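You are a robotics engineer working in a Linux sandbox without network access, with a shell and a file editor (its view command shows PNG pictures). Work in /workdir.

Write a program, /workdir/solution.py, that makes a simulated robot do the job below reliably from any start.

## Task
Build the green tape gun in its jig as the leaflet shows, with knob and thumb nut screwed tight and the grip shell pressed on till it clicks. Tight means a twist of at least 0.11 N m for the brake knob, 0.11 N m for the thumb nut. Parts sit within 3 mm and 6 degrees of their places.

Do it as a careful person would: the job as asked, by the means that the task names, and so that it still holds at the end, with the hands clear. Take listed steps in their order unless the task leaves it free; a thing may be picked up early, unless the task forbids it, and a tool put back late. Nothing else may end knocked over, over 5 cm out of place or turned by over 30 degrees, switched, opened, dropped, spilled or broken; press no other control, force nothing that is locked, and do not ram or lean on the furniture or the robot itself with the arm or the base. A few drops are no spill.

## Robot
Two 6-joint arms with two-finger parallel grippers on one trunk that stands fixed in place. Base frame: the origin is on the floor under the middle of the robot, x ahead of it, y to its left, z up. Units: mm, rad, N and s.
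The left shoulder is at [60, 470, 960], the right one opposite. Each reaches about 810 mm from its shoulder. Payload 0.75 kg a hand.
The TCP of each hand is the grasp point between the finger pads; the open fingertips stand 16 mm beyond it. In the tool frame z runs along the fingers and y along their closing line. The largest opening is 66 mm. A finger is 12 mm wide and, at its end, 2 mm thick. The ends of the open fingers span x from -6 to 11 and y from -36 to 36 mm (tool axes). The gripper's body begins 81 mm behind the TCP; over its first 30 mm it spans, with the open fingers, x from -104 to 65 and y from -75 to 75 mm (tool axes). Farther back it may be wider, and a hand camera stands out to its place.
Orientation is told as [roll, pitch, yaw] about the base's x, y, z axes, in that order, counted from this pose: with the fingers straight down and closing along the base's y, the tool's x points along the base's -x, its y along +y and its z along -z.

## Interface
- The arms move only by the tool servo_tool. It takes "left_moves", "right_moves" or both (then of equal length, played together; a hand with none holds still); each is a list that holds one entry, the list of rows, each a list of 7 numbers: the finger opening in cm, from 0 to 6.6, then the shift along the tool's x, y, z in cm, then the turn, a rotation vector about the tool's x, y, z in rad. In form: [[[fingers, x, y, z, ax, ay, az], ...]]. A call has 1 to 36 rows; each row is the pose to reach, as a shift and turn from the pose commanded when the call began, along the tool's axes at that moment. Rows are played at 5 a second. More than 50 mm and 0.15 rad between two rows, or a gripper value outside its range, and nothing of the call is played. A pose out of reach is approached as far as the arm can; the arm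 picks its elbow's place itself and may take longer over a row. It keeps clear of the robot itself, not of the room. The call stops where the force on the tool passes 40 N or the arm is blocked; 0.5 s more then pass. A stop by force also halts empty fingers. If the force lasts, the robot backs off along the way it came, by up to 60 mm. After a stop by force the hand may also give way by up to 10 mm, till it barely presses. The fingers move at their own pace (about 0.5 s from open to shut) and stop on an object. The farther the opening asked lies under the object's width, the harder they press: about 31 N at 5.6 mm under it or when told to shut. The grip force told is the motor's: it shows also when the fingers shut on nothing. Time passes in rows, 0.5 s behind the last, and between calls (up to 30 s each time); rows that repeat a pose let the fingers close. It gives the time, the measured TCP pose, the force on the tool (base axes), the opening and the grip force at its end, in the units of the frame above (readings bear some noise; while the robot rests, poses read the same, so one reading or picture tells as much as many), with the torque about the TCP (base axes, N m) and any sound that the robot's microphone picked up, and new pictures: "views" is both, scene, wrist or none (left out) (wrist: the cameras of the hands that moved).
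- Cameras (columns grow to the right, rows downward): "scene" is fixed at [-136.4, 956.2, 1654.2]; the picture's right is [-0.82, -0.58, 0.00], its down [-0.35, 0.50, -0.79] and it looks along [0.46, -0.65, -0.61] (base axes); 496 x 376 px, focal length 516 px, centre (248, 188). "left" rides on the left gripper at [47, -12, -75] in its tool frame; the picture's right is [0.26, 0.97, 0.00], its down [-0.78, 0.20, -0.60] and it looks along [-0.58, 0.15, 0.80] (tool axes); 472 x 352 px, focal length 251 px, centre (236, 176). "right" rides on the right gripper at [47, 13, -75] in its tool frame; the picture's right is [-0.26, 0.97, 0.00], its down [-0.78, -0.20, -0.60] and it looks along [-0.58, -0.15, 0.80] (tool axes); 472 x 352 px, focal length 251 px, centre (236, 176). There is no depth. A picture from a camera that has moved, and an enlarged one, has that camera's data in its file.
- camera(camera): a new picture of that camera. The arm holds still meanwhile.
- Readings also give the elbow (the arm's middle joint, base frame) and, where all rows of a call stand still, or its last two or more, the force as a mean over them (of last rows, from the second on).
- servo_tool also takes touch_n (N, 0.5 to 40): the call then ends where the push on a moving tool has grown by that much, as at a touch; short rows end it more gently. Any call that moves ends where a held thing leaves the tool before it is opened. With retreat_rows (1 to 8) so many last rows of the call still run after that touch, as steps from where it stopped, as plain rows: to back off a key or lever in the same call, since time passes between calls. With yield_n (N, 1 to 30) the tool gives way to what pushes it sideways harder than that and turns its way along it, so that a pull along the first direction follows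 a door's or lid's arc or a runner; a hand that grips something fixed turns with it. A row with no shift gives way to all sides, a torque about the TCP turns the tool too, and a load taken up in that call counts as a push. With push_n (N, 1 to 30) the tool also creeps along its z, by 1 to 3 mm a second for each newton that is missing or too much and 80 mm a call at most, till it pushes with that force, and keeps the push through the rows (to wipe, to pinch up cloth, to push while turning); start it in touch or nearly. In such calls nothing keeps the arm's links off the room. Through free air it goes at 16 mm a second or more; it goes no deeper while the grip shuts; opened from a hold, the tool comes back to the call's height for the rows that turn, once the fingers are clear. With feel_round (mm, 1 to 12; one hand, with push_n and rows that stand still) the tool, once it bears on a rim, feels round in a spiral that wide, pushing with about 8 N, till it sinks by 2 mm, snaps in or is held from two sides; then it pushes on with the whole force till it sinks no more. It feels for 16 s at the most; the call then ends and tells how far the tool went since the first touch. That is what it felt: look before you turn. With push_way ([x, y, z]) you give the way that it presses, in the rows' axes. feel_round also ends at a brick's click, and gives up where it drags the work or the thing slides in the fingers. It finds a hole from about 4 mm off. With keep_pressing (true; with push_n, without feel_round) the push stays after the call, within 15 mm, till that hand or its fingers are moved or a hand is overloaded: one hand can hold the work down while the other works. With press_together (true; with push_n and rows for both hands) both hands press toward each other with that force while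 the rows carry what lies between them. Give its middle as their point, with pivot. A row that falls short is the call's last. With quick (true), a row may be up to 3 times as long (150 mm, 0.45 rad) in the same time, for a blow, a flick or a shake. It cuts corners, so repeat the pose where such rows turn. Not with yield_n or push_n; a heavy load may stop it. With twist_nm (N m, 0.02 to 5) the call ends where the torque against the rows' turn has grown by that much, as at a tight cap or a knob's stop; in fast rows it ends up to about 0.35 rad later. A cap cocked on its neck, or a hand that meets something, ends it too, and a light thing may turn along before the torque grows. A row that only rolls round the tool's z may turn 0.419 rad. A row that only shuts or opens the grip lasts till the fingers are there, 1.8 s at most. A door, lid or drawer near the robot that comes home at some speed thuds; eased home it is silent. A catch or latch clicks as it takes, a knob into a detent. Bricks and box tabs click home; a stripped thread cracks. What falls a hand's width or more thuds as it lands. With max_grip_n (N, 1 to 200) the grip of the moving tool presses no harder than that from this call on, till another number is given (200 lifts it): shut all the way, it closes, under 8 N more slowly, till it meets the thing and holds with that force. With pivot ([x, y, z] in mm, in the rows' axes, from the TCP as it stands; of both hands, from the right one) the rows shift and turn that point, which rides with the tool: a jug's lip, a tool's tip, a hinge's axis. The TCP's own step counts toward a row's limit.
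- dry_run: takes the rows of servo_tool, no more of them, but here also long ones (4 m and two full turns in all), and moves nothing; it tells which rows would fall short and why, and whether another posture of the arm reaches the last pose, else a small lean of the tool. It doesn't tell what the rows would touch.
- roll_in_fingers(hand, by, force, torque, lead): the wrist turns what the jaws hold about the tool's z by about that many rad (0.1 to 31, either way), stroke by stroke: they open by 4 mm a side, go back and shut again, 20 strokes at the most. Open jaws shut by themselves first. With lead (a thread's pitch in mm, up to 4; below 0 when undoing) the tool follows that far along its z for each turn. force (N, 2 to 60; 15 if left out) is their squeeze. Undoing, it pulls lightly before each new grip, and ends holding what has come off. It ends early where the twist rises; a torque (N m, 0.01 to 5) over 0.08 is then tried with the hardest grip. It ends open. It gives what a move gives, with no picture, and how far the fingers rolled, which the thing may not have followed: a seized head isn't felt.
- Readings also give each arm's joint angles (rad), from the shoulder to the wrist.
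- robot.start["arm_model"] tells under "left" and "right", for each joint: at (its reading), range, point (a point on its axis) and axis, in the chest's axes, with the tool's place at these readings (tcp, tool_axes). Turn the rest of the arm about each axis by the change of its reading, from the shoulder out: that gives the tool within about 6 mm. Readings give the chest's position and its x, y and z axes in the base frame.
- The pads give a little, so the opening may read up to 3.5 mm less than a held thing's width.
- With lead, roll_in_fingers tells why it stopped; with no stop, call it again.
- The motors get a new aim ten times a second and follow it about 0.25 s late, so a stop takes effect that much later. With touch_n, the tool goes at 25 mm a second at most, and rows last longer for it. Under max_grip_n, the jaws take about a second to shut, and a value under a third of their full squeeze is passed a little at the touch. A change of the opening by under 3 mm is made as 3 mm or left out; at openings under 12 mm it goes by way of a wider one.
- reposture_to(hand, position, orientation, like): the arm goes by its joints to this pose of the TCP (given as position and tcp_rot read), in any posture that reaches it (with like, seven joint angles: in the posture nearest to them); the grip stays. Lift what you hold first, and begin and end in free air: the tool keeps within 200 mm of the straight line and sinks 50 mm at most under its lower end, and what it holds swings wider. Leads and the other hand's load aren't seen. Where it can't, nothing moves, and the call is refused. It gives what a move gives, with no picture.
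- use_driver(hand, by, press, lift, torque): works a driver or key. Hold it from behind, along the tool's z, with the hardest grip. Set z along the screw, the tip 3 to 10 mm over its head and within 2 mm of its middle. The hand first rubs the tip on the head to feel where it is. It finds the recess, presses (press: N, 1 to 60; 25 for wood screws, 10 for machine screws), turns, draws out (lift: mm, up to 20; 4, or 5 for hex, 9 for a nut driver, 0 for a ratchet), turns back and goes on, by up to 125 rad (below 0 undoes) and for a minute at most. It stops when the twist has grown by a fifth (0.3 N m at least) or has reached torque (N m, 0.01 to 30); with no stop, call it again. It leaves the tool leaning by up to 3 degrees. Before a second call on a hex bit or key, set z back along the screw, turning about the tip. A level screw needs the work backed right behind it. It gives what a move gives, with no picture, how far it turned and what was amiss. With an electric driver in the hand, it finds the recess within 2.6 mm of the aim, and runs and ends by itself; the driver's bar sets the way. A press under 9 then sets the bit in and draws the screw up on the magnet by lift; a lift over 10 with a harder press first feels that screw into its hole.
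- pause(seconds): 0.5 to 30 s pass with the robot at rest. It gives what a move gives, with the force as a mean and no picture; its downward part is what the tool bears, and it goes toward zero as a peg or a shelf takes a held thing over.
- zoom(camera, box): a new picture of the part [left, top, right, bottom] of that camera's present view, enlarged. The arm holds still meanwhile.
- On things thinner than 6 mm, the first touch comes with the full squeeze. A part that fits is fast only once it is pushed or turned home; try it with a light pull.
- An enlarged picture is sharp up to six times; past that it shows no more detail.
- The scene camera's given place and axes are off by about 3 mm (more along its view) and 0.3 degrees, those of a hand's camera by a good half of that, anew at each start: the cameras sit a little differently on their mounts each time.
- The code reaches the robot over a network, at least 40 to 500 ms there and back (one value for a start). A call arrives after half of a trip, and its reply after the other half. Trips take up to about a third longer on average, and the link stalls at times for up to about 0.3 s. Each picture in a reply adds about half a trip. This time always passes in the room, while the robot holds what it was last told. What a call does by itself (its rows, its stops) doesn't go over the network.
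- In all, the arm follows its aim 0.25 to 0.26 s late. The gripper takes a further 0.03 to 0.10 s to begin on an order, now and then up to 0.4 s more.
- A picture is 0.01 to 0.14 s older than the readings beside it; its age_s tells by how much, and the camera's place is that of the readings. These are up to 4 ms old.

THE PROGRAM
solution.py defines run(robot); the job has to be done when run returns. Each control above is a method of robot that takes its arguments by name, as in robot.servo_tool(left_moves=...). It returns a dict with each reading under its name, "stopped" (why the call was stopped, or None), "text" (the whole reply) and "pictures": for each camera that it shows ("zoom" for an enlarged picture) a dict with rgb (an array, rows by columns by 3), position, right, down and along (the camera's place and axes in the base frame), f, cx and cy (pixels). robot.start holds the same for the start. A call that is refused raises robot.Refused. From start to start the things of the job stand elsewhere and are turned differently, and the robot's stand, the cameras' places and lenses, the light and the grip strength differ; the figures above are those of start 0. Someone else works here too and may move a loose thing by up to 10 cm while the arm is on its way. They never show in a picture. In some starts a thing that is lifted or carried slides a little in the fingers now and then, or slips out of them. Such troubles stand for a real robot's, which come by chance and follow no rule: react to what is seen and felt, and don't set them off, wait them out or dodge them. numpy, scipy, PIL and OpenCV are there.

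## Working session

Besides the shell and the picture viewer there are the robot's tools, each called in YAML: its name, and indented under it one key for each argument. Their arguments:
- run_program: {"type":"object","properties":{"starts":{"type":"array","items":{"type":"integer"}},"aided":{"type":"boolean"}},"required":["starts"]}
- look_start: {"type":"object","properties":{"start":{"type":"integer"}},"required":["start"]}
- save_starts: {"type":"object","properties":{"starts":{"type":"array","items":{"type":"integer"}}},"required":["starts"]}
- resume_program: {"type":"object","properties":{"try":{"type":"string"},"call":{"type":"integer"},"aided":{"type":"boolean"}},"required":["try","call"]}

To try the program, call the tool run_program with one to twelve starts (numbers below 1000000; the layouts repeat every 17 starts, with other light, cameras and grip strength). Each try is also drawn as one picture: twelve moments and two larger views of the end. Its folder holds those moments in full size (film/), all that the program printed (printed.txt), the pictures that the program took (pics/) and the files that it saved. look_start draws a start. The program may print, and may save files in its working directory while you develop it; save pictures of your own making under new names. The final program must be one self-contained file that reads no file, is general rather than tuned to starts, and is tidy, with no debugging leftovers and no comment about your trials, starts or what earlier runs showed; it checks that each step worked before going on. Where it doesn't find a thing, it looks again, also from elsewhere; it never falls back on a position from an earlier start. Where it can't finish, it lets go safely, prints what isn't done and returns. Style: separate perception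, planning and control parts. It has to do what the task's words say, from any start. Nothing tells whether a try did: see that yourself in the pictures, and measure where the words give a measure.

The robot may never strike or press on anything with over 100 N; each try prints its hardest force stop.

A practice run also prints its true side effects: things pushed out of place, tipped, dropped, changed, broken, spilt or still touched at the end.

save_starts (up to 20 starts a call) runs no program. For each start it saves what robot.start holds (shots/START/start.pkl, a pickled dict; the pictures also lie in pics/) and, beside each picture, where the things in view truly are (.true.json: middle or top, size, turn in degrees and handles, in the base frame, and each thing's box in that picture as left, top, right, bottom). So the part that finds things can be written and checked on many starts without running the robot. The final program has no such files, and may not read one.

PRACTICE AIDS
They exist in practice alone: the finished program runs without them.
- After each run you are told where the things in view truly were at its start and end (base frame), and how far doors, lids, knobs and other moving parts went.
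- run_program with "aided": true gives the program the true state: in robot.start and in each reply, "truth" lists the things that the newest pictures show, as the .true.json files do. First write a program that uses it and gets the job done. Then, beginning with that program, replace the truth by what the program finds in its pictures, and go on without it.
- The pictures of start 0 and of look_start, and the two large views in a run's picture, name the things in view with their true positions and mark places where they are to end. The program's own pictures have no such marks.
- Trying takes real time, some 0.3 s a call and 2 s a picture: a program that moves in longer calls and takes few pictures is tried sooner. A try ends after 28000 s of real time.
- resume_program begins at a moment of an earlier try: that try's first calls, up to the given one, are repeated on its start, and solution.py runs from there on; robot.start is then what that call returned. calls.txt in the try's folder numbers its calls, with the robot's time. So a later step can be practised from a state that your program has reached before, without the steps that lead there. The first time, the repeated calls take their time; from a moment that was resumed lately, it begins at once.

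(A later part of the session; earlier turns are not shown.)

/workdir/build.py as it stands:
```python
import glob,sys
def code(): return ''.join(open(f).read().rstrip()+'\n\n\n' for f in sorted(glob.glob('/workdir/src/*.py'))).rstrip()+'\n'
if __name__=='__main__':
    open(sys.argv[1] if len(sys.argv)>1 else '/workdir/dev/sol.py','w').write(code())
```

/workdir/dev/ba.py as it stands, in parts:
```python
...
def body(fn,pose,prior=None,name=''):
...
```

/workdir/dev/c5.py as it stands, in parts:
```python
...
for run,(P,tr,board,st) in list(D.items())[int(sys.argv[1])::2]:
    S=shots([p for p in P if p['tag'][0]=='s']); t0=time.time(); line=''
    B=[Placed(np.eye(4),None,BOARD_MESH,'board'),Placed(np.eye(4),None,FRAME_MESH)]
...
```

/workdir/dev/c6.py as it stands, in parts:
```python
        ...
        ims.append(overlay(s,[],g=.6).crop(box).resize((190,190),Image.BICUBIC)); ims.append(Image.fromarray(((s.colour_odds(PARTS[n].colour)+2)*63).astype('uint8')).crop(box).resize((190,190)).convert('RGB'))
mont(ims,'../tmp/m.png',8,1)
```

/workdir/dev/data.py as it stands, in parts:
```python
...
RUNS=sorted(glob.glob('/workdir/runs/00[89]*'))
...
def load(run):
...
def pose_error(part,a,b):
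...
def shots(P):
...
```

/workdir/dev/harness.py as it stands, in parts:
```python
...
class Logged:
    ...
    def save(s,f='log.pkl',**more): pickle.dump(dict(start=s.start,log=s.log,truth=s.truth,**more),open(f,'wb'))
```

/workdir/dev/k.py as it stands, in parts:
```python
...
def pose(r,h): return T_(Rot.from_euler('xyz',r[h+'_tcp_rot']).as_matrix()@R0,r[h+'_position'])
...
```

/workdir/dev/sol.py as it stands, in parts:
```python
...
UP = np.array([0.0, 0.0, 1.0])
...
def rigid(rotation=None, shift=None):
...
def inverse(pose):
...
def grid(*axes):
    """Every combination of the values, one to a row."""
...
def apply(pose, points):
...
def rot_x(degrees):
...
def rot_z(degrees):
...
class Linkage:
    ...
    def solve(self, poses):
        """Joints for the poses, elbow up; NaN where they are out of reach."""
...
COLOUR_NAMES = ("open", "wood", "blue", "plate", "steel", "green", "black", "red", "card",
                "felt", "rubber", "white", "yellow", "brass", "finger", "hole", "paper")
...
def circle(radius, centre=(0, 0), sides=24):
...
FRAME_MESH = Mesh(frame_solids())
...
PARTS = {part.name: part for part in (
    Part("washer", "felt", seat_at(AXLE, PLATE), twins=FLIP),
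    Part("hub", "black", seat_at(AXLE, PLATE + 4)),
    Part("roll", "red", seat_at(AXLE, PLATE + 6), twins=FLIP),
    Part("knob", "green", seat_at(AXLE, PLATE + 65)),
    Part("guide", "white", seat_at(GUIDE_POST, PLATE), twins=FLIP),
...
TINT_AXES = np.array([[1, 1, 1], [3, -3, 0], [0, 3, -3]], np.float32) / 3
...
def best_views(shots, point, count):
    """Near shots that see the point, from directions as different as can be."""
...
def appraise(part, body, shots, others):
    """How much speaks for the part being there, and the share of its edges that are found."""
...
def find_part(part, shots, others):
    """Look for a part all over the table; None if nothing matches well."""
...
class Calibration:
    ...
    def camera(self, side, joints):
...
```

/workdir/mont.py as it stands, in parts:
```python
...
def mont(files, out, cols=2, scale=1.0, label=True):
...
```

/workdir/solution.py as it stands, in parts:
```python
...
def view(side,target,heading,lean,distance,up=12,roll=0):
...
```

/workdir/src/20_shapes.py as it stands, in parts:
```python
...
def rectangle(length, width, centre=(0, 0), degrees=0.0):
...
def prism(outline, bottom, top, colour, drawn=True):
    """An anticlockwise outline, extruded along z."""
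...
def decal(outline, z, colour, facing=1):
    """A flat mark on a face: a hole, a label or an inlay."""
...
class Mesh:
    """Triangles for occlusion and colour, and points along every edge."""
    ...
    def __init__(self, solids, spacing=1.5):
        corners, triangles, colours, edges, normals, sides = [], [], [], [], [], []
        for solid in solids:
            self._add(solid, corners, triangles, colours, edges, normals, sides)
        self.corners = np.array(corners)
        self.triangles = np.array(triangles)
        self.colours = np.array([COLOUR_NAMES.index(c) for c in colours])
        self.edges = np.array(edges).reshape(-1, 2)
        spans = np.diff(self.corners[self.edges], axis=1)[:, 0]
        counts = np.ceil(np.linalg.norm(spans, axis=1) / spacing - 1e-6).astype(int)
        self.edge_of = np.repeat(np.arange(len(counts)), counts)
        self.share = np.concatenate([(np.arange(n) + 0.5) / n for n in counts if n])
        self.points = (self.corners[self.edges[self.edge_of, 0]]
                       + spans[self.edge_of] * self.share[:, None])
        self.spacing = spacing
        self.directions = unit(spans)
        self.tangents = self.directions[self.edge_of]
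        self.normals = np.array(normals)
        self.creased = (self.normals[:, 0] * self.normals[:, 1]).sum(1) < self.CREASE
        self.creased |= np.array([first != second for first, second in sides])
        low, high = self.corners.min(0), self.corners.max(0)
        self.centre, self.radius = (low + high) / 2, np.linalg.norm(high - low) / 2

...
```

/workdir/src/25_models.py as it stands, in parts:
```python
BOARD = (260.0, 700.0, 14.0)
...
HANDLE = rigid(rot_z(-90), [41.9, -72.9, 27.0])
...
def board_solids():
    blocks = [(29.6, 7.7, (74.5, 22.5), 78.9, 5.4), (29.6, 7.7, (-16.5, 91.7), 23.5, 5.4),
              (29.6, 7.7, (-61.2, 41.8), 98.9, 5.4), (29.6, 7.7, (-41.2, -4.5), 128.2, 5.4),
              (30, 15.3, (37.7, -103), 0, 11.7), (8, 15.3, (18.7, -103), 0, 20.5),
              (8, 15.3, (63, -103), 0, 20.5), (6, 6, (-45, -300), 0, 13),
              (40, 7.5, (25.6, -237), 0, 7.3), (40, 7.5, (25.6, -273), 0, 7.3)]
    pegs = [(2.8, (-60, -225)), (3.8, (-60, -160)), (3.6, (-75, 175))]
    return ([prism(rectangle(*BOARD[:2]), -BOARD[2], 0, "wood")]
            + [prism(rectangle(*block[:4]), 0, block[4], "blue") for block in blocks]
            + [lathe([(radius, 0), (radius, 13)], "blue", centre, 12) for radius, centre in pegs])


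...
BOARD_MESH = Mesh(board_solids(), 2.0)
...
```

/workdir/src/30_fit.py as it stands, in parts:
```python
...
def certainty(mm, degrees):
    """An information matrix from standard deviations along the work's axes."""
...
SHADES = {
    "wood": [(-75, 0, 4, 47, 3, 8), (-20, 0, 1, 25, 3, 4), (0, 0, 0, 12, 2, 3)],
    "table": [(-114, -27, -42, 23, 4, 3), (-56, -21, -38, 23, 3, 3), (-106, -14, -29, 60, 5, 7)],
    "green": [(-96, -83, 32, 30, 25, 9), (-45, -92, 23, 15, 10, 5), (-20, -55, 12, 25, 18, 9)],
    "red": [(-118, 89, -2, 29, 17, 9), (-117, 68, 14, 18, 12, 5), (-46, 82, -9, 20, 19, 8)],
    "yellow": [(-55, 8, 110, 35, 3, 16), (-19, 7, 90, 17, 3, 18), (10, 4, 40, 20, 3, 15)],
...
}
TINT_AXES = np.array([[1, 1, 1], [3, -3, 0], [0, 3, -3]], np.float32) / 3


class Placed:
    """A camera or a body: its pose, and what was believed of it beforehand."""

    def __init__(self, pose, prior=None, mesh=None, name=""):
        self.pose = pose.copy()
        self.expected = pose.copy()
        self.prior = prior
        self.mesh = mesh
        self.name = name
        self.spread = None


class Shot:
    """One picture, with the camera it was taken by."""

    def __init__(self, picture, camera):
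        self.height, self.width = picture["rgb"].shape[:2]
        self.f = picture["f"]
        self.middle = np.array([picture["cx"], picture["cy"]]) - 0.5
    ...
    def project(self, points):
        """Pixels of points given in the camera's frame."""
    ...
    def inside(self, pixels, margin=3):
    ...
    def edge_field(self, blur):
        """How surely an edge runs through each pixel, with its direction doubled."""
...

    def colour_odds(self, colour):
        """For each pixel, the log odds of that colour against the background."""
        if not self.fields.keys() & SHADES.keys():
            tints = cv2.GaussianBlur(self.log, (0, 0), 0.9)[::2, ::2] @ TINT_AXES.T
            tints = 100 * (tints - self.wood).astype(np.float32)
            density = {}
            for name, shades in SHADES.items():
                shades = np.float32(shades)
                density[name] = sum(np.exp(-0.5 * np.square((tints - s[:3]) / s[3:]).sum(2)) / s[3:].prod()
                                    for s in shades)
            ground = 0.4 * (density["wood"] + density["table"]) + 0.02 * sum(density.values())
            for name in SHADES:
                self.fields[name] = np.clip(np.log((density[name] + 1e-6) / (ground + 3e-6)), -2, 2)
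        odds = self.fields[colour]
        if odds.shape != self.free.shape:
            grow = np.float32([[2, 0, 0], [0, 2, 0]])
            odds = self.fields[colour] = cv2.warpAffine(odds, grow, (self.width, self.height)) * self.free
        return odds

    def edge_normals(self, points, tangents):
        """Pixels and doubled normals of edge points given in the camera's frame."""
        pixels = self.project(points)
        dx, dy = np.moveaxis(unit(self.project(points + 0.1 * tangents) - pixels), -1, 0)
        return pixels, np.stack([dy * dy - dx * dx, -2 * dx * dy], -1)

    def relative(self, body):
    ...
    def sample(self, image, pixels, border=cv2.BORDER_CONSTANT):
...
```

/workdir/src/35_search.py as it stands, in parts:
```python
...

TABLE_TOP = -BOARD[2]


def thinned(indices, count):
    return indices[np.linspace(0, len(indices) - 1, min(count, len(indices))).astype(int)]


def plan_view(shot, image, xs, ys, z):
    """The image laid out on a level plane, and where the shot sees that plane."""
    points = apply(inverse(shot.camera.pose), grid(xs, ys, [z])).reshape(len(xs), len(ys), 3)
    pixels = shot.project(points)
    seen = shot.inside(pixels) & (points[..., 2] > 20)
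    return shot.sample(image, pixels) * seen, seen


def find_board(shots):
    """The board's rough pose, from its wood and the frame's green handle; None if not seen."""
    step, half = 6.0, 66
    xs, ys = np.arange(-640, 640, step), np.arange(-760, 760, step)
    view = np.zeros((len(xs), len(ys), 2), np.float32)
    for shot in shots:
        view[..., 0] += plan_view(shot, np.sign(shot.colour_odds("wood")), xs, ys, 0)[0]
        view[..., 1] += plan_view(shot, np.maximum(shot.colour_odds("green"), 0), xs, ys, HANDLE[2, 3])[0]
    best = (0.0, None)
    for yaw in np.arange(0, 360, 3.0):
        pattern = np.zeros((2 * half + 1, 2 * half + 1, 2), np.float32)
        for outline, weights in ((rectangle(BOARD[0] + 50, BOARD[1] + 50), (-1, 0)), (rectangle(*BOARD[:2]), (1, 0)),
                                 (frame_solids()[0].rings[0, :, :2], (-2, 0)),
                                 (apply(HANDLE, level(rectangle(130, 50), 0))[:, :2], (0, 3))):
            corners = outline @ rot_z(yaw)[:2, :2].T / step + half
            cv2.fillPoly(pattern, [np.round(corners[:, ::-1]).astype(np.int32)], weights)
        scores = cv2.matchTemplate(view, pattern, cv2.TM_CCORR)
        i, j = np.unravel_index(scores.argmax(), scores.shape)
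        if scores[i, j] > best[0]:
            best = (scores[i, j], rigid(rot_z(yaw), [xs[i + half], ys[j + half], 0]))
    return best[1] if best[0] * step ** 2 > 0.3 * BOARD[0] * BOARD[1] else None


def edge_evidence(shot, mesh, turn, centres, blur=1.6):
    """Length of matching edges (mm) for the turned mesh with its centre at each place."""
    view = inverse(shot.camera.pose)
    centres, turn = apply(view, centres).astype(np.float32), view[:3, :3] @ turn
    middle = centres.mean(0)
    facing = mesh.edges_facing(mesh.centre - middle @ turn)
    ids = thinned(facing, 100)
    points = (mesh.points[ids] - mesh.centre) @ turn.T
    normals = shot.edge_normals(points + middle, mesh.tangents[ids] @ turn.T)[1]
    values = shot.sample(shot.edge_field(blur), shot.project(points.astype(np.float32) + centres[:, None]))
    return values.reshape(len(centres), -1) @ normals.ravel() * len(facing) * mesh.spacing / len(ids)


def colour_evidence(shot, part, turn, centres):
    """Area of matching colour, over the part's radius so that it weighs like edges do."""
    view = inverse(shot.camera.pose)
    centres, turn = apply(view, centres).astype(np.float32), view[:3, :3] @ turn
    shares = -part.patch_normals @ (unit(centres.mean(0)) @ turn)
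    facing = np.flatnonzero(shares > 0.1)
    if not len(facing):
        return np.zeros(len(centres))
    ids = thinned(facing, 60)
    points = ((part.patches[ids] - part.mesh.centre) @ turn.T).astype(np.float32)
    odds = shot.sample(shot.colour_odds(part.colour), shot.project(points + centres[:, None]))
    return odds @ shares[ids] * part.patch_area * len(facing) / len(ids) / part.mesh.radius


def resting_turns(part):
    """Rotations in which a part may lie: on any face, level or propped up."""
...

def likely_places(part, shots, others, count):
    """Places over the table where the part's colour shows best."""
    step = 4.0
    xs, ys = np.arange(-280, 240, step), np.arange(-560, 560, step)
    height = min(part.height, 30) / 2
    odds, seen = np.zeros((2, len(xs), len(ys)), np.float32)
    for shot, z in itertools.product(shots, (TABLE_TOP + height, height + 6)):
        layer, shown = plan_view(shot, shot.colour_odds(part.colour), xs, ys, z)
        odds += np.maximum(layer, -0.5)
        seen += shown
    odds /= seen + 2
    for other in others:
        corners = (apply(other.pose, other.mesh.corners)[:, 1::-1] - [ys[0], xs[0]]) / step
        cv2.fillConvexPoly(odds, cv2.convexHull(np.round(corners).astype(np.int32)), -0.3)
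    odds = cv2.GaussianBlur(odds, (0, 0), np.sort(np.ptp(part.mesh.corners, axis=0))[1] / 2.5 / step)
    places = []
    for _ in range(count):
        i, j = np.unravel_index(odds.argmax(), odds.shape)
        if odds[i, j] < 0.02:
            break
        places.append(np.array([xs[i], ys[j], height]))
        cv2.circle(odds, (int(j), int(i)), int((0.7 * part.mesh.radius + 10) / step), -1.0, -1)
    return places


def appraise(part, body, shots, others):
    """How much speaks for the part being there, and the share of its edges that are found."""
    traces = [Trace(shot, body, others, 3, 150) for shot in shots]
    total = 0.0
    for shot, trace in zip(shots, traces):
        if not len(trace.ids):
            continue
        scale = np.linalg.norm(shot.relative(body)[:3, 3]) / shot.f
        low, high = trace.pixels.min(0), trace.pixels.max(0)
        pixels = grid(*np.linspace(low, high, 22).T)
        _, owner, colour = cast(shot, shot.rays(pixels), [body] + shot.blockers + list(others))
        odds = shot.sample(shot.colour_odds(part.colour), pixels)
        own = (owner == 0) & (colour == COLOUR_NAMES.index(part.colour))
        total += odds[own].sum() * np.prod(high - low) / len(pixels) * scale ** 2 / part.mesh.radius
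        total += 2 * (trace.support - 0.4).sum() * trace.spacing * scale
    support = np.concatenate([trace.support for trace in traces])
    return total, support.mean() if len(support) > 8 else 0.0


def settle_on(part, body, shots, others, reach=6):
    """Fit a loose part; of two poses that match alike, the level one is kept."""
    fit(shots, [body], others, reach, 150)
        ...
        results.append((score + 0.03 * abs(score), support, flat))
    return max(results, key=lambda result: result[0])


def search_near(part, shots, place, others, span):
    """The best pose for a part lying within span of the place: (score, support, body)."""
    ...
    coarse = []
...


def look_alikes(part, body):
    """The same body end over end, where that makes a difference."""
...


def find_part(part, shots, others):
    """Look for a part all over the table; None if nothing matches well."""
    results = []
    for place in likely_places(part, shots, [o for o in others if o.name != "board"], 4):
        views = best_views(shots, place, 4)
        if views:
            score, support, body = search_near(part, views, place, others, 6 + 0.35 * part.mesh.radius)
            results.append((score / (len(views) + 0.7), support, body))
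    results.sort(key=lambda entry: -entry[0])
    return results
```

```bash
cd /workdir; python3 - <<'E'
s=open('/workdir/src/35_search.py').read()
a=s.index('def likely_places'); b=s.index('def appraise')
s=s[:a]+'''def likely_places(part, shots, others, count):
    """Places over the table where a patch of the part's colour and size shows best."""
    step = 4.0
    xs, ys = np.arange(-280, 240, step), np.arange(-560, 560, step)
    width = np.sort(np.ptp(part.mesh.corners, axis=0))[1] / step
    heights = np.arange(TABLE_TOP + 7, part.height + 10, max(10.0, part.height / 4))
    layers = []
    for z in heights:
        views = [plan_view(shot, np.maximum(shot.colour_odds(part.colour), -0.5), xs, ys, z) for shot in shots]
        odds = sum(view[0] for view in views) / (sum(view[1] for view in views) + np.float32(1.5))
        for other in others:
            corners = (apply(other.pose, other.mesh.corners)[:, 1::-1] - [ys[0], xs[0]]) / step
            cv2.fillConvexPoly(odds, cv2.convexHull(np.round(corners).astype(np.int32)), -0.3)
        around = cv2.GaussianBlur(np.maximum(odds, 0), (0, 0), 1.2 * part.mesh.radius / step)
        layers.append(cv2.GaussianBlur(odds, (0, 0), width / 3) - 1.3 * around)
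    odds, places = np.max(layers, 0), []
    for _ in range(count):
        i, j = np.unravel_index(odds.argmax(), odds.shape)
        if odds[i, j] < 0.0:
            break
        places.append(np.array([xs[i], ys[j], heights[np.argmax([layer[i, j] for layer in layers])]]))
        cv2.circle(odds, (int(j), int(i)), int((part.mesh.radius + 10) / step), -1.0, -1)
    return places


'''+s[b:]
s=s.replace('''        low, high = trace.pixels.min(0), trace.pixels.max(0)
        pixels = grid(*np.linspace(low, high, 22).T)
''','''        low, high = trace.pixels.min(0) - 6 / scale, trace.pixels.max(0) + 6 / scale
        pixels = grid(*np.linspace(low, high, 26).T)
''')
s=s.replace('''        total += odds[own].sum() * np.prod(high - low) / len(pixels) * scale ** 2 / part.mesh.radius
        total += 2 * (trace.support - 0.4).sum() * trace.spacing * scale
''','''        beside = (owner != 0) & (colour != COLOUR_NAMES.index(part.colour))
        matching = odds[own].sum() - 0.4 * np.maximum(odds[beside], 0).sum()
        total += matching * np.prod(high - low) / len(pixels) * scale ** 2 / part.mesh.radius
        total += 3 * (trace.support - 0.55).sum() * trace.spacing * scale
''')
a=s.index('def search_near'); b=s.index('def look_alikes')
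s=s[:a]+'''def rank_turns(part, shots, trials, blur):
    """For each (turn, centres), the best centre; sorted by evidence, level poses favoured."""
    ranked = []
    for turn, centres in trials:
        scores = sum(colour_evidence(shot, part, turn, centres) + blur * edge_evidence(shot, part.mesh, turn, centres, blur)
                     for shot in shots)
        favour = 0.1 * abs(scores.max()) * (np.abs(turn[2]).max() > 0.99)
        ranked.append((scores.max() + favour, turn, centres[scores.argmax()]))
    return [entry[1:] for entry in sorted(ranked, key=lambda entry: -entry[0])]


def search_near(part, shots, place, others, span):
    """The best pose for a part lying within span of the place: (score, support, body)."""
    mesh, turns = part.mesh, resting_turns(part)
    steps = np.linspace(-span, span, 2 * int(span / max(4.5, mesh.radius / 10)) + 1)
    floor = grid(place[0] + steps, place[1] + steps, [TABLE_TOP, 0])
    ranked = rank_turns(part, shots, [(turn, floor - UP * ((mesh.corners - mesh.centre) @ turn[2]).min())
                                      for turn in turns], 3.0)
    cube = grid(*[np.linspace(-1, 1, 5)] * 3) * [5, 5, 8]
    ranked = rank_turns(part, shots, [(turn, centre + cube) for turn, centre in ranked[:30]], 1.6)
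    bodies = [Placed(rigid(turn, centre - turn @ mesh.centre), certainty(5, 10), mesh, part.name)
              for turn, centre in ranked[:3]]
    result = max((settle_on(part, body, shots, others) for body in bodies), key=lambda entry: entry[0])
    return max([result] + [settle_on(part, body, shots, others, 3) for body in look_alikes(part, result[2])],
               key=lambda entry: entry[0])


'''+s[b:]
s=s.replace('''    return max(results, key=lambda result: result[0])
''','''    score, support, body = max(results, key=lambda result: result[0])
    return score + 0.04 * abs(score) * body.pose[2, 2] * (len(part.twins) == 1), support, body
''')
s=s.replace('''            results.append((score / (len(views) + 0.7), support, body))
''','''            results.append((score / (len(views) + 0.7), support, body))
            if support > 0.76 and len(views) > 1 and part.colour != "green":
                break
''').replace("6 + 0.35 * part.mesh.radius","8 + 0.3 * part.mesh.radius")
open('/workdir/src/35_search.py','w').write(s)
E
python3 build.py; cd dev; sed -i "s/ if p\['tag'\]\[0\]=='s'\]/ if p['tag']!='j2']/" c5.py; export OMP_NUM_THREADS=1 OPENBLAS_NUM_THREADS=1; python3 c5.py 0 > ../tmp/o0 2>&1 & python3 c5.py 1 > ../tmp/o1 2>&1; wait; cat ../tmp/o0 ../tmp/o1
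```

```text
17 55s  roll:923/76,0.85 hub:786/0,0.79 shell:595/496,0.83 cheek:394/216,0.79 wiper:336/0,0.85 rubber:325/0,0.85 knob:152/87,0.81 **1mm,9°** washer:236/0,0.86 nut:157/0,0.86 guide:185/106,0.86
19 51s  roll:696/0,0.83 hub:324/-6,0.62 shell:289/266,0.74 **7mm,2°** cheek:373/29,0.84 **1mm,12°** wiper:336/0,0.86 rubber:304/0,0.83 knob:171/81,0.78 washer:192/0,0.82 nut:179/0,0.84 guide:84/75,0.70 **477mm,89°**
21 50s  roll:671/78,0.81 hub:332/29,0.64 shell:420/409,0.80 cheek:276/267,0.78 wiper:166/0,0.72 rubber:266/0,0.83 knob:172/83,0.82 washer:235/0,0.82 nut:124/0,0.82 guide:44/39,0.68 **494mm,86°**
23 50s  roll:665/0,0.82 hub:694/0,0.78 shell:391/246,0.79 cheek:359/313,0.82 wiper:267/0,0.79 rubber:263/0,0.84 knob:176/35,0.75 washer:220/0,0.82 nut:140/0,0.84 guide:107/100,0.78
26 53s  roll:716/0,0.83 hub:542/38,0.72 shell:404/366,0.82 cheek:304/298,0.80 wiper:304/0,0.83 rubber:261/0,0.82 knob:147/65,0.80 washer:206/0,0.83 nut:131/0,0.84 guide:165/48,0.80
29 53s  roll:713/0,0.84 hub:519/105,0.74 shell:428/336,0.79 cheek:290/56,0.79 wiper:264/0,0.77 rubber:299/0,0.83 knob:157/61,0.79 washer:231/0,0.84 nut:37/9,0.76 **397mm,54°** guide:137/0,0.79
32 50s  roll:758/0,0.84 hub:666/0,0.76 shell:467/447,0.83 cheek:321/307,0.78 wiper:223/0,0.79 rubber:253/0,0.84 knob:131/44,0.81 washer:211/0,0.82 nut:166/0,0.83 guide:97/67,0.70 **246mm,88°**
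18 58s  roll:678/0,0.81 hub:133/21,0.53 **14mm,20°** shell:403/386,0.81 cheek:345/94,0.82 wiper:301/0,0.85 rubber:288/0,0.83 knob:140/45,0.78 washer:213/0,0.83 nut:145/0,0.79 **2mm,165°** guide:170/60,0.83
20 60s  roll:828/6,0.84 hub:566/40,0.70 shell:404/119,0.81 cheek:336/332,0.80 **0mm,16°** wiper:322/0,0.83 rubber:288/0,0.83 knob:197/92,0.76 **2mm,8°** washer:233/0,0.83 nut:154/0,0.79 guide:136/127,0.82
22 57s  roll:800/0,0.85 hub:638/128,0.73 shell:462/417,0.82 **3mm,4°** cheek:399/132,0.82 wiper:239/0,0.79 rubber:289/0,0.84 knob:191/73,0.80 washer:116/65,0.76 **4mm,3°** nut:79/13,0.72 **5mm,26°** guide:151/0,0.79
24 52s  roll:636/90,0.75 hub:498/76,0.70 shell:411/411,0.84 **3mm,180°** cheek:314/42,0.78 wiper:307/0,0.80 rubber:323/0,0.84 knob:143/113,0.77 washer:225/0,0.83 nut:91/7,0.85 **7mm,16°** guide:117/45,0.77
27 59s  roll:827/200,0.84 hub:512/83,0.72 shell:497/284,0.85 cheek:363/314,0.79 wiper:265/0,0.80 **5mm,6°** rubber:283/0,0.83 knob:162/14,0.78 washer:222/0,0.82 nut:124/0,0.80 guide:52/0,0.76 **545mm,60°**
31 51s  roll:834/127,0.83 hub:632/111,0.75 shell:441/287,0.84 cheek:376/350,0.84 wiper:320/0,0.85 rubber:366/0,0.84 knob:235/98,0.83 washer:231/0,0.83 nut:126/0,0.85 guide:128/0,0.77 **501mm,37°**
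33 55s  roll:599/0,0.82 hub:422/56,0.71 **4mm,0°** shell:513/124,0.82 cheek:346/290,0.79 wiper:292/0,0.81 rubber:245/0,0.83 knob:177/176,0.83 washer:204/0,0.84 nut:153/0,0.85 guide:160/84,0.80
```

```bash
cd /workdir/dev; cat > c8.py <<'E'
from data import *
import cProfile,pstats
D=pickle.load(open('survey.pkl','rb')); Lb=pickle.load(open('labels.pkl','rb'))
pr=cProfile.Profile(); pr.enable()
for k,n in (('19','guide'),('21','guide'),('32','guide'),('27','guide'),('31','guide'),('29','nut'),('18','hub')):
    run=[r for r in D if r.endswith(k)][0]; S=shots([p for p in D[run][0] if p['tag']!='j2']); part=PARTS[n]
    O=[Placed(np.eye(4),None,FRAME_MESH)]+[Placed(p,None,PARTS[m].mesh) for m,p in Lb[run].items() if m!=n]
    b=Placed(Lb[run][n],None,part.mesh); c=apply(b.pose,b.mesh.centre); V=best_views(S,c,4)
    print(k,n,'true',c.round(),np.array(appraise(part,b,V,O))/[len(V)+.7,1],len(V),[tuple(int(x) for x in p) for p in likely_places(part,S,O,7)])
    print('    ',[(int(r[0]),apply(r[2].pose,part.mesh.centre).round()) for r in find_part(part,S,O)])
pr.disable(); pstats.Stats(pr).sort_stats('tottime').print_stats(8)
E
python3 c8.py | cut -c1-230
```

```text
19 guide true [ -63. -192.   26.] [132.01   0.83] 3 [(172, 184, 18), (172, 84, -7), (-120, 288, 5), (156, 24, 18), (-120, 328, -7), (200, -212, 18), (-64, -192, 18)]
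     [(134, array([-120.,  283.,    3.])), (74, array([172.,  62.,  -4.])), (71, array([176., 193.,   9.])), (63, array([178.,  12.,   3.]))]
21 guide true [ -59. -225.   27.] [102.92   0.78] 4 [(-124, 248, 5), (-120, 324, 5), (164, 208, -7), (-60, -224, 31), (168, 112, -7), (132, -128, 44), (112, -52, 57)]
     [(108, array([ -60., -225.,   27.])), (87, array([-123.,  324.,   -4.])), (76, array([169., 212.,  13.])), (40, array([-124.,  265.,   -0.]))]
32 guide true [ 155. -135.    8.] [121.84   0.78] 4 [(192, 224, 5), (-120, 328, 5), (164, 124, 5), (196, -180, 18), (176, 188, -7), (156, 64, 18), (140, 8, 31)]
     [(97, array([172., 110.,  -1.])), (67, array([184., 224.,  13.])), (56, array([ 183., -185.,   11.])), (35, array([-122.,  328.,    2.]))]
27 guide true [ 106. -179.   24.] [128.02   0.78] 4 [(-120, 328, -7), (168, 188, 18), (-120, 252, 5), (168, 96, -7), (-124, 288, 5), (144, 24, 18), (104, -8, 57)]
     [(143, array([-122.,  264.,    7.])), (122, array([-119.,  314.,   -8.])), (105, array([174., 198.,   8.])), (97, array([163.,  83.,  -5.]))]
31 guide true [ -20. -216.   27.] [163.58   0.83] 4 [(180, 244, 5), (-20, -216, 31), (172, 148, -7), (-120, 328, -7), (-120, 252, -7), (148, 120, 18), (-124, 288, 5)]
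     [(128, array([172., 247.,  12.]))]
29 nut true [-146.  205.   -7.] [43.09  0.7 ] 4 [(208, 12, 13), (236, -460, -7), (80, 436, 13), (212, -444, 13), (236, -380, 13), (100, 396, -7), (-144, 208, -7)]
     [(36, array([199.,   9.,  16.])), (9, array([ 206., -435.,    4.])), (-10, array([ 212., -446.,   -2.])), (-45, array([ 85., 437.,  13.]))]
18 hub true [-177.  151.   19.] [349.07   0.77] 2 [(-172, 148, -7), (-96, 556, 69), (236, 500, 69), (4, 556, 54), (-40, -560, 69), (-280, 556, 69), (120, -560, 38)]
     [(133, array([-178.,  138.,   15.])), (20, array([270., 523.,  22.])), (-80, array([-27., 542.,  35.])), (-194, array([-72., 587.,  23.]))]
         6742069 function calls (6741763 primitive calls) in 44.387 seconds

   Ordered by: internal time
   List reduced from 335 to 8 due to restriction <8>

   ncalls  tottime  percall  cumtime  percall filename:lineno(function)
    74941    6.827    0.000    6.827    0.000 /workdir/dev/sol.py:548(project)
   221588    6.260    0.000    6.260    0.000 {method 'reduce' of 'numpy.ufunc' objects}
    33943    3.867    0.000    3.867    0.000 {remap}
    15439    3.462    0.000   16.575    0.001 /workdir/dev/sol.py:819(edge_evidence)
     4480    2.332    0.001    4.896    0.001 /workdir/dev/sol.py:589(<genexpr>)
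    15439    2.183    0.000    7.484    0.000 /workdir/dev/sol.py:832(colour_evidence)
    73650    1.268    0.000    1.300    0.000 /workdir/dev/sol.py:42(apply)
     1863    0.992    0.001    3.044    0.002 /workdir/dev/sol.py:615(cast)
```

```bash
cd /workdir/dev; cat > c9.py <<'E'
from data import *
D=pickle.load(open('survey.pkl','rb')); ims=[]
step=2.; xs,ys=np.arange(330,-280,-step),np.arange(620,-620,-step)
for k in ('18','19','27','32'):
    run=[r for r in D if r.endswith(k)][0]; S=shots([p for p in D[run][0] if p['tag']!='j2'])
    for z in (-7,):
        V=[plan_view(s,s.log-np.linalg.solve(TINT_AXES,s.wood).astype('f4'),xs,ys,z) if 0 else (s.sample(s.log-np.linalg.solve(TINT_AXES,s.wood).astype('f4'),s.pixels(grid(xs,ys,[z]).reshape(len(xs),len(ys),3))),plan_view(s,s.free,xs,ys,z)[1]) for s in S]
        A=np.array([np.where(m[...,None],v,np.nan) for v,m in V]); M=np.nan_to_num(np.nanmedian(A,0),nan=-3)
        im=np.clip(np.exp(M)*[190,180,145]-18,0,255).astype('uint8').copy()
        for x in range(-200,301,100): cv2.putText(im,str(x),(0,int((330-x)/step)),0,.4,(255,255,0))
        ims.append(Image.fromarray(im))
mont(ims,'../tmp/m.png',2,1.25)
run=RUNS[1]; S=shots(D[run][0]); s=best_views(S,np.array([-120,290,0.]),1)[0]
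xs,ys=np.arange(-90,-140,-.2),np.arange(360,220,-.2); im=s.sample(np.exp(s.log)-18,s.pixels(grid(xs,ys,[0]).reshape(len(xs),len(ys),3))).astype('uint8')
for y in range(230,360,10): cv2.putText(im,str(y),(int((360-y)*5),12),0,.35,(255,0,0)); im[:20,int((360-y)*5)]=0
for x in range(-130,-90,10): cv2.putText(im,str(x),(0,int((-90-x)*5)),0,.35,(255,0,0)); im[int((-90-x)*5),:40]=0
Image.fromarray(im).save('../tmp/a.png')
E
python3 c9.py 2>/dev/null
```

```text
(no output)
```

View /workdir/tmp/m.png

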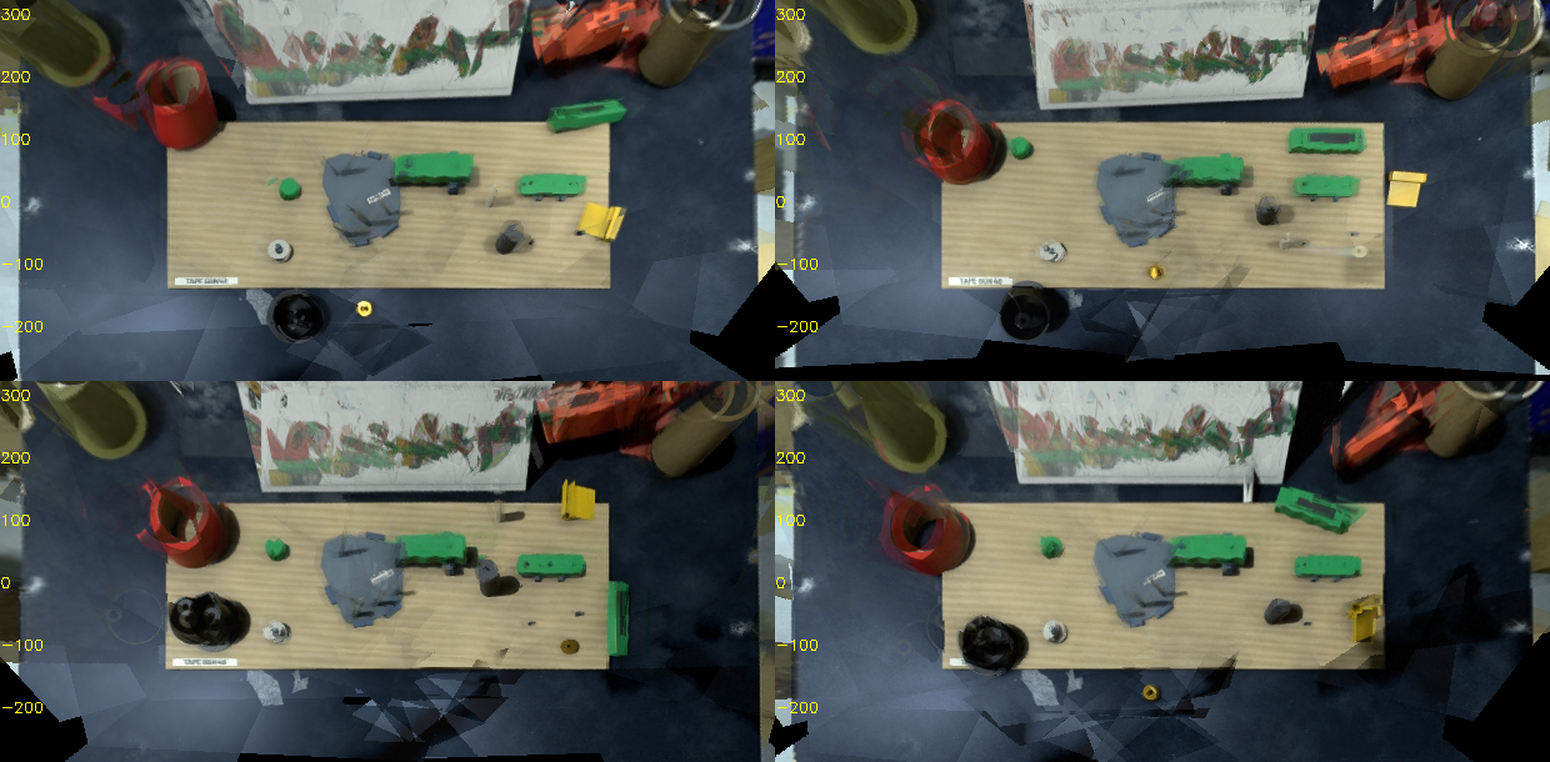

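View /workdir/tmp/a.png

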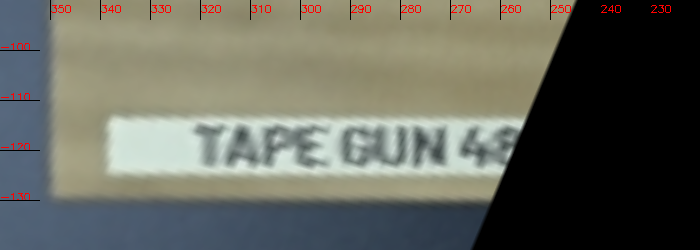

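```bash
cd /workdir; python3 - <<'E'
s=open('/workdir/src/30_fit.py').read()
a=s.index('    def colour_odds'); b=s.index('    def edge_normals')
s=s[:a]+'''    def tints(self):
        if "tints" not in self.fields:
            self.fields["tints"] = cv2.GaussianBlur(self.log, (0, 0), 0.8) @ TINT_AXES.T - np.float32(self.wood)
        return self.fields["tints"]

    def colour_odds(self, colour):
        """For each pixel, the log odds of that colour against the background."""
        if colour not in self.fields:
            cells = np.round((100 * self.tints() - TINT_LOW) / TINT_STEP).astype(int)
            cells = np.ravel_multi_index(np.moveaxis(cells, -1, 0), TINT_COUNT, mode="clip")
            self.fields[colour] = COLOUR_ODDS[colour][cells] * self.free
        return self.fields[colour]

    def sweep(self, image, points, centres):
        """The image's values at the points, shifted by each of the centres (camera's frame)."""
        x, y, z = np.float32(centres).T[:, :, None] + np.float32(points).T[:, None]
        z = np.float32(self.f) / z
        return cv2.remap(image, x * z + np.float32(self.middle[0]), y * z + np.float32(self.middle[1]), cv2.INTER_LINEAR)

'''+s[b:]
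s=s.replace('''np.float32) / 3


class Placed''','''np.float32) / 3
TINT_LOW, TINT_STEP, TINT_COUNT = np.float32([-260, -140, -60]), np.float32([10, 2, 2]), (34, 141, 106)


def colour_tables():
    """For every tint, the log odds of each colour against the board and the table."""
    axes = [low + step * np.arange(count) for low, step, count in zip(TINT_LOW, TINT_STEP, TINT_COUNT)]
    density = {name: 0.0 for name in SHADES}
    for name, shades in SHADES.items():
        for shade in shades:
            bells = [np.exp(-0.5 * ((axis - mean) / spread) ** 2) / spread
                     for axis, mean, spread in zip(axes, shade[:3], shade[3:])]
            density[name] += np.einsum("i,j,k->ijk", *bells).ravel()
    ground = 0.4 * (density["wood"] + density["table"]) + 0.02 * sum(density.values())
    return {name: np.float32(np.clip(np.log((density[name] + 1e-6) / (ground + 3e-6)), -2, 2)) for name in SHADES}


COLOUR_ODDS = colour_tables()


class Placed''')
open('/workdir/src/30_fit.py','w').write(s)
s=open('/workdir/src/25_models.py').read()
s=s.replace('''    return ([prism(rectangle(*BOARD[:2]), -BOARD[2], 0, "wood")]''','''    return ([prism(rectangle(*BOARD[:2]), -BOARD[2], 0, "wood"), decal(rectangle(12, 100, (-119, 288)), 0, "paper")]''')
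open('/workdir/src/25_models.py','w').write(s)
s=open('/workdir/src/35_search.py').read()
s=s.replace("centres, turn = apply(view, centres).astype(np.float32), view[:3, :3] @ turn","centres, turn = apply(view, centres), view[:3, :3] @ turn")
s=s.replace("shot.sample(shot.edge_field(blur), shot.project(points.astype(np.float32) + centres[:, None]))","shot.sweep(shot.edge_field(blur), points, centres)")
s=s.replace("@ normals.ravel() *","@ np.float32(normals).ravel() *")
s=s.replace('''    points = ((part.patches[ids] - part.mesh.centre) @ turn.T).astype(np.float32)
    odds = shot.sample(shot.colour_odds(part.colour), shot.project(points + centres[:, None]))
''','''    odds = shot.sweep(shot.colour_odds(part.colour), (part.patches[ids] - part.mesh.centre) @ turn.T, centres)
''')
s=s.replace('''TABLE_TOP = -BOARD[2]
''','''TABLE_TOP = -BOARD[2]
PLAN_STEP = 4.0
PLAN_X, PLAN_Y = np.arange(-300, 400, PLAN_STEP), np.arange(-600, 600, PLAN_STEP)
ALIKE = [("green",), ("red",), ("yellow", "brass", "paper"), ("black", "rubber"), ("white", "felt", "paper", "card")]
''')
s=s.replace('''def plan_view(shot, image, xs, ys, z):
    """The image laid out on a level plane, and where the shot sees that plane."""
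    points = apply(inverse(shot.camera.pose), grid(xs, ys, [z])).reshape(len(xs), len(ys), 3)
    pixels = shot.project(points)
    seen = shot.inside(pixels) & (points[..., 2] > 20)
    return shot.sample(image, pixels) * seen, seen
''','''def plan_view(shot, image, z, xs=PLAN_X, ys=PLAN_Y):
    """The image laid out on a level plane; what the shot does not see is zero."""
    view = inverse(shot.camera.pose)
    rows, columns = apply(view, grid(xs, [0], [z])), np.outer(ys, view[:3, 1])
    ahead = rows[:, 2:] + columns[:, 2] > 20
    values = shot.sweep(image, columns, rows)
    values[~ahead] = 0
    return values


def plan_cells(points):
    """Columns and rows of points in a plan view, as OpenCV wants them."""
    return np.round((points[..., 1::-1] - [PLAN_Y[0], PLAN_X[0]]) / PLAN_STEP).astype(np.int32)


def plan_vote(shots, images, z):
    """The mean of the images over the shots that see each cell, shrunk where few do."""
    seen = sum(plan_view(shot, shot.free, z).astype(np.float32) for shot in shots)
    return sum(plan_view(shot, image, z) for shot, image in zip(shots, images)) / (seen + 1)


def disc(diameter):
    return cv2.getStructuringElement(cv2.MORPH_ELLIPSE, (2 * int(diameter / 2) + 1,) * 2)


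def find_leaflet(shots):
    """The leaflet's stand as a wedge rising from its front edge; None if there is none."""
    bright = [np.float32((s.tints()[..., 0] > -0.75) & (np.abs(s.tints()[..., 2] + 0.18) < 0.1)) * s.free for s in shots]
    paper = np.uint8(plan_vote(shots, bright, TABLE_TOP) > 0.3)
    paper[PLAN_X < BOARD[0] / 2] = 0
    paper = cv2.morphologyEx(cv2.morphologyEx(paper, cv2.MORPH_CLOSE, np.ones((1, 9))), cv2.MORPH_OPEN, np.ones((1, 21)))
    _, labels, stats, _ = cv2.connectedComponentsWithStats(paper)
    if len(stats) < 2 or stats[1:, cv2.CC_STAT_AREA].max() * PLAN_STEP ** 2 < 8000:
        return None
    paper = labels == 1 + stats[1:, cv2.CC_STAT_AREA].argmax()
    front = np.c_[PLAN_X[paper.argmax(0)] - PLAN_STEP / 2, PLAN_Y][paper.any(0)]
    near = front[:, 0] < np.median(front[:, 0]) + 25
    for tolerance in (20, 10, 8):
        line = np.polyfit(front[near, 1], front[near, 0], 1)
        near = np.abs(np.polyval(line, front[:, 1]) - front[:, 0]) < tolerance
    low, high = front[near, 1].min() - 3, front[near, 1].max() + 3
    section = np.array([[0, 0], [230, 0], [230, 290]])
    pose = rigid(rot_z(-np.degrees(np.arctan(line[0]))) @ rot_x(90), [np.polyval(line, high), high, TABLE_TOP])
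    return Placed(pose, None, Mesh([prism(section, 0, high - low, "paper", False)]), "leaflet")


def find_clutter(shots, bodies):
    """Plan of other things that stand beside the board, known by their warm colours."""
    images = []
    for shot in shots:
        tints = shot.tints()
        warm = np.float32((tints[..., 0] > -1.75) & ((tints[..., 2] > -0.06) | (tints[..., 1] > 0.1))) * shot.free
        for body in bodies:
            corners = apply(shot.relative(body), body.mesh.corners)
            if corners[:, 2].min() > 20:
                cv2.fillConvexPoly(warm, cv2.convexHull(np.int32(shot.project(corners))), 0)
        images.append(warm)
    clutter = np.uint8(np.maximum(plan_vote(shots, images, 0), plan_vote(shots, images, 20)) > 0.48)
    return cv2.morphologyEx(clutter, cv2.MORPH_OPEN, disc(5))
''')
s=s.replace('plan_view(shot, np.sign(shot.colour_odds("wood")), xs, ys, 0)[0]','plan_view(shot, np.sign(shot.colour_odds("wood")), 0, xs, ys)')
s=s.replace('plan_view(shot, np.maximum(shot.colour_odds("green"), 0), xs, ys, HANDLE[2, 3])[0]','plan_view(shot, np.maximum(shot.colour_odds("green"), 0), HANDLE[2, 3], xs, ys)')
a=s.index('def likely_places'); b=s.index('def appraise')
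s=s[:a]+'''def likely_places(part, shots, others, count):
    """Places over the table where a patch of the part's colour and size shows best."""
    explained = np.zeros((len(PLAN_X), len(PLAN_Y)), np.uint8)
    alike = [COLOUR_NAMES.index(name) for group in ALIKE if part.colour in group for name in group]
    for other in others:
        faces = np.isin(other.mesh.colours, alike) | (other.name == "leaflet")
        for corners in plan_cells(apply(other.pose, other.mesh.corners))[other.mesh.triangles[faces]]:
            cv2.fillConvexPoly(explained, corners, 1)
    explained = cv2.dilate(explained, disc(3)) > 0
    images = [np.maximum(shot.colour_odds(part.colour), -0.5) for shot in shots]
    width = np.sort(np.ptp(part.mesh.corners, axis=0))[1] / PLAN_STEP
    heights = np.arange(TABLE_TOP + 7, part.height + 10, max(10.0, part.height / 4))
    layers = []
    for z in heights:
        odds = plan_vote(shots, images, z)
        around = cv2.GaussianBlur(np.maximum(odds, 0), (0, 0), 1.2 * part.mesh.radius / PLAN_STEP)
        layers.append(cv2.GaussianBlur(np.where(explained, np.minimum(odds, -0.2), odds), (0, 0), width / 3) - 1.3 * around)
    odds, places = np.max(layers, 0), []
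    odds[PLAN_X > 230] = odds[:, np.abs(PLAN_Y) > 530] = -1
    while len(places) < count and odds.max() > -0.05:
        i, j = np.unravel_index(odds.argmax(), odds.shape)
        places.append(np.array([PLAN_X[i], PLAN_Y[j], heights[np.argmax([layer[i, j] for layer in layers])]]))
        cv2.circle(odds, (int(j), int(i)), int((part.mesh.radius + 10) / PLAN_STEP), -1.0, -1)
    return places


'''+s[b:]
a=s.index('def rank_turns'); b=s.index('def look_alikes')
s=s[:a]+'''def rank_turns(part, shots, trials, blur):
    """For each (turn, centres), the best centre; sorted by evidence, level poses favoured."""
    ranked = []
    for turn, centres in trials:
        scores = sum(colour_evidence(shot, part, turn, centres) + blur * edge_evidence(shot, part.mesh, turn, centres, blur)
                     for shot in shots)
        ranked.append((scores.max() + 0.1 * abs(scores.max()) * is_level(turn), turn, centres[scores.argmax()]))
    return sorted(ranked, key=lambda entry: -entry[0])


def is_level(turn):
    return np.abs(turn[2]).max() > 0.99


def search_near(part, shots, place, others, span, turns):
    """The best pose for a part lying within span of the place: (score, support, body)."""
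    mesh = part.mesh
    steps = np.linspace(-span, span, 2 * int(span / max(4.5, mesh.radius / 10)) + 1)
    floor = grid(place[0] + steps, place[1] + steps, [TABLE_TOP, 0])
    ranked = rank_turns(part, shots[:3], [(turn, floor - UP * ((mesh.corners - mesh.centre) @ turn[2]).min())
                                          for turn in turns], 3.0)
    cube = grid(*[np.linspace(-1, 1, 5)] * 3) * [5, 5, 8]
    ranked = rank_turns(part, shots, [(turn, centre + cube) for _, turn, centre in ranked[:4 + len(turns) // 12]], 1.6)
    bodies = [Placed(rigid(turn, centre - turn @ mesh.centre), certainty(5, 10), mesh, part.name)
              for _, turn, centre in ranked[:2]]
    return max((settle_on(part, body, shots, others) for body in bodies), key=lambda entry: entry[0])


def search_fully(part, shots, place, others, span):
    """Like search_near, in every resting turn and either way up."""
    results = [search_near(part, shots, place, others, span, resting_turns(part))]
    centre = apply(results[0][2].pose, part.mesh.centre)
    if not is_level(results[0][2].pose[:3, :3]):
        results.append(search_near(part, shots, centre, others, 14, [t for t in resting_turns(part) if is_level(t)]))
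    best = max(results, key=lambda entry: entry[0])
    results += [settle_on(part, body, shots, others, 4) for body in look_alikes(part, best[2])]
    return max(results, key=lambda entry: entry[0])


'''+s[b:]
a=s.index('def find_part')
s=s[:a]+'''def find_part(part, shots, others):
    """Look for a part all over the table; None if nothing matches well."""
    level_turns = [turn for turn in resting_turns(part) if is_level(turn)]
    span, glances = 8 + 0.3 * part.mesh.radius, []
    for place in likely_places(part, shots, others, 3 if part.mesh.radius > 45 else 6):
        views = best_views(shots, place, 4)
        if views:
            score, _, body = search_near(part, views, place, others, span, level_turns)
            glances.append((score / (len(views) + 0.7), place, views))
    glances.sort(key=lambda entry: -entry[0])
    results = []
    for glance, place, views in glances[:2]:
        if not results or glance > 0.6 * results[0][0]:
            score, support, body = search_fully(part, views, place, others, span)
            results.append((score / (len(views) + 0.7), support, body))
    results.sort(key=lambda entry: -entry[0])
    return results, [g[0] for g in glances]


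'''
open('/workdir/src/35_search.py','w').write(s)
s=open('/workdir/src/20_shapes.py').read()
s=s.replace("self.edges = np.array(edges).reshape(-1, 2)","self.edges = np.array(edges, int).reshape(-1, 2)")
s=s.replace("self.share = np.concatenate([(np.arange(n) + 0.5) / n for n in counts if n])","share = (np.arange(counts.sum()) - (np.cumsum(counts) - counts)[self.edge_of] + 0.5) / counts[self.edge_of]").replace("self.share[:, None]","share[:, None]")
s=s.replace("self.normals = np.array(normals)\n","self.normals = np.array(normals).reshape(-1, 2, 3)\n").replace("np.array([first != second for first, second in sides])","np.array([first != second for first, second in sides], bool)")
open('/workdir/src/20_shapes.py','w').write(s)
E
python3 build.py; cd dev; cat > c5.py <<'E'
from data import *
D=pickle.load(open('survey.pkl','rb')); Lb=pickle.load(open('labels.pkl','rb'))
for run,(P,tr,board,st) in list(D.items())[int(sys.argv[1])::2]:
    S=shots([p for p in P if p['tag']!='j2']); t0=time.time(); line=''
    B=[Placed(np.eye(4),None,BOARD_MESH,'board'),Placed(np.eye(4),None,FRAME_MESH),find_leaflet(S)]
    for n in ('roll','hub','shell','cheek','wiper','rubber','knob','washer','nut','guide'):
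        R,G=find_part(PARTS[n],S,B)
        if not R: line+=f' {n}:NONE'; continue
        d,a=pose_error(PARTS[n],R[0][2].pose,Lb[run][n]); B.append(R[0][2])
        line+=f" {n}:{R[0][0]:.0f}/{G[1] if len(G)>1 else 0:.0f},{R[0][1]:.2f}"+(f' **{d:.0f}mm,{a:.0f}°**' if d>4 or a>8 else '')
    print(run[-2:],f'{time.time()-t0:.0f}s',line,flush=True)
    cl=find_clutter(S,B); im=np.clip(np.exp(plan_vote(S,[(s.log-np.linalg.solve(TINT_AXES,s.wood).astype('f4'))[...,1]*s.free for s in S],-7))*170-18,0,255).astype('uint8'); im=np.dstack([im]*3); im[cl>0,0]=255
    cv2.polylines(im,[cv2.convexHull(plan_cells(apply(B[2].pose,B[2].mesh.corners)))],True,(0,255,0)); Image.fromarray(im[::-1,::-1]).save(f'../tmp/cl{run[-2:]}.png')
E
export OMP_NUM_THREADS=1 OPENBLAS_NUM_THREADS=1; python3 c5.py 0 > ../tmp/o0 2>&1 & python3 c5.py 1 > ../tmp/o1 2>&1; wait; cat ../tmp/o0 ../tmp/o1; cd ..; python3 mont.py tmp/m.png 4 1.3 tmp/cl*.png
```

```text
17 28s  roll:927/39,0.85 hub:768/183,0.78 shell:597/141,0.83 cheek:396/215,0.79 wiper:337/96,0.85 rubber:327/51,0.85 knob:150/126,0.81 washer:236/87,0.86 nut:161/14,0.86 guide:188/99,0.86
19 27s  roll:698/-72,0.83 hub:324/-192,0.62 shell:271/12,0.66 **11mm,2°** cheek:378/377,0.84 **1mm,12°** wiper:338/183,0.86 rubber:306/61,0.83 knob:169/166,0.78 washer:27/2,0.66 **377mm,90°** nut:181/23,0.84 guide:93/38,0.71 **344mm,82°**
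21 33s  roll:662/245,0.80 hub:331/156,0.64 shell:422/91,0.80 cheek:281/126,0.78 wiper:188/0,0.75 rubber:266/38,0.83 knob:174/128,0.82 washer:236/55,0.82 nut:125/3,0.82 guide:109/64,0.78
23 31s  roll:667/42,0.82 hub:695/152,0.78 shell:360/25,0.80 cheek:315/0,0.79 wiper:250/243,0.79 rubber:266/37,0.84 knob:177/137,0.75 washer:218/67,0.82 nut:141/59,0.84 guide:108/94,0.78
/workdir/dev/sol.py:614: RuntimeWarning: divide by zero encountered in divide
  z = np.float32(self.f) / z
26 36s  roll:719/-114,0.83 hub:541/60,0.72 shell:405/360,0.81 cheek:312/304,0.81 wiper:353/306,0.82 rubber:260/-9,0.82 knob:142/83,0.79 washer:207/13,0.83 nut:131/3,0.84 guide:161/84,0.78
29 28s  roll:715/83,0.84 hub:516/93,0.74 shell:363/42,0.75 **2mm,180°** cheek:290/0,0.79 wiper:265/96,0.77 rubber:301/-25,0.84 knob:156/117,0.79 washer:234/70,0.84 nut:14/4,0.62 **730mm,34°** guide:138/101,0.79
32 26s  roll:762/180,0.84 hub:666/112,0.76 shell:469/62,0.83 cheek:321/107,0.78 wiper:225/220,0.79 rubber:260/74,0.84 knob:193/130,0.80 washer:211/67,0.82 nut:170/10,0.83 guide:144/78,0.83
18 35s  roll:720/-81,0.82 hub:126/67,0.52 **12mm,4°** shell:408/300,0.82 cheek:337/0,0.81 wiper:314/311,0.84 rubber:285/62,0.83 knob:152/129,0.80 washer:215/73,0.83 nut:148/6,0.79 **2mm,165°** guide:172/73,0.83
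20 30s  roll:829/151,0.84 hub:566/49,0.70 shell:405/-33,0.81 cheek:343/328,0.81 **1mm,16°** wiper:321/-5,0.83 rubber:285/9,0.83 knob:197/38,0.76 **2mm,8°** washer:233/18,0.83 nut:162/11,0.80 guide:137/94,0.82
22 34s  roll:803/-83,0.85 hub:158/80,0.72 **384mm,159°** shell:462/252,0.82 cheek:399/132,0.82 wiper:241/103,0.79 rubber:292/290,0.84 knob:196/193,0.80 washer:106/83,0.74 **11mm,3°** nut:102/17,0.87 **5mm,2°** guide:122/78,0.78
24 34s  roll:638/69,0.75 hub:495/-141,0.69 shell:413/33,0.84 **3mm,180°** cheek:314/0,0.78 wiper:308/173,0.80 rubber:325/31,0.84 knob:144/116,0.77 washer:226/86,0.83 nut:100/9,0.86 guide:117/78,0.77
/workdir/dev/sol.py:614: RuntimeWarning: divide by zero encountered in divide
  z = np.float32(self.f) / z
27 27s  roll:831/208,0.84 hub:511/-67,0.72 shell:500/46,0.85 cheek:356/83,0.78 wiper:295/267,0.79 rubber:285/64,0.83 knob:165/155,0.77 washer:222/11,0.82 nut:127/5,0.81 guide:96/78,0.72 **255mm,90°**
31 27s  roll:837/-191,0.83 hub:631/186,0.75 shell:443/81,0.84 cheek:377/344,0.84 wiper:325/135,0.85 rubber:367/105,0.84 knob:235/184,0.83 washer:231/83,0.83 nut:126/10,0.85 guide:173/111,0.84
33 36s  roll:607/-35,0.82 hub:422/27,0.71 shell:520/114,0.82 cheek:334/297,0.78 wiper:284/33,0.80 rubber:246/87,0.83 knob:195/178,0.83 washer:206/87,0.84 nut:112/14,0.81 guide:160/90,0.80
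```

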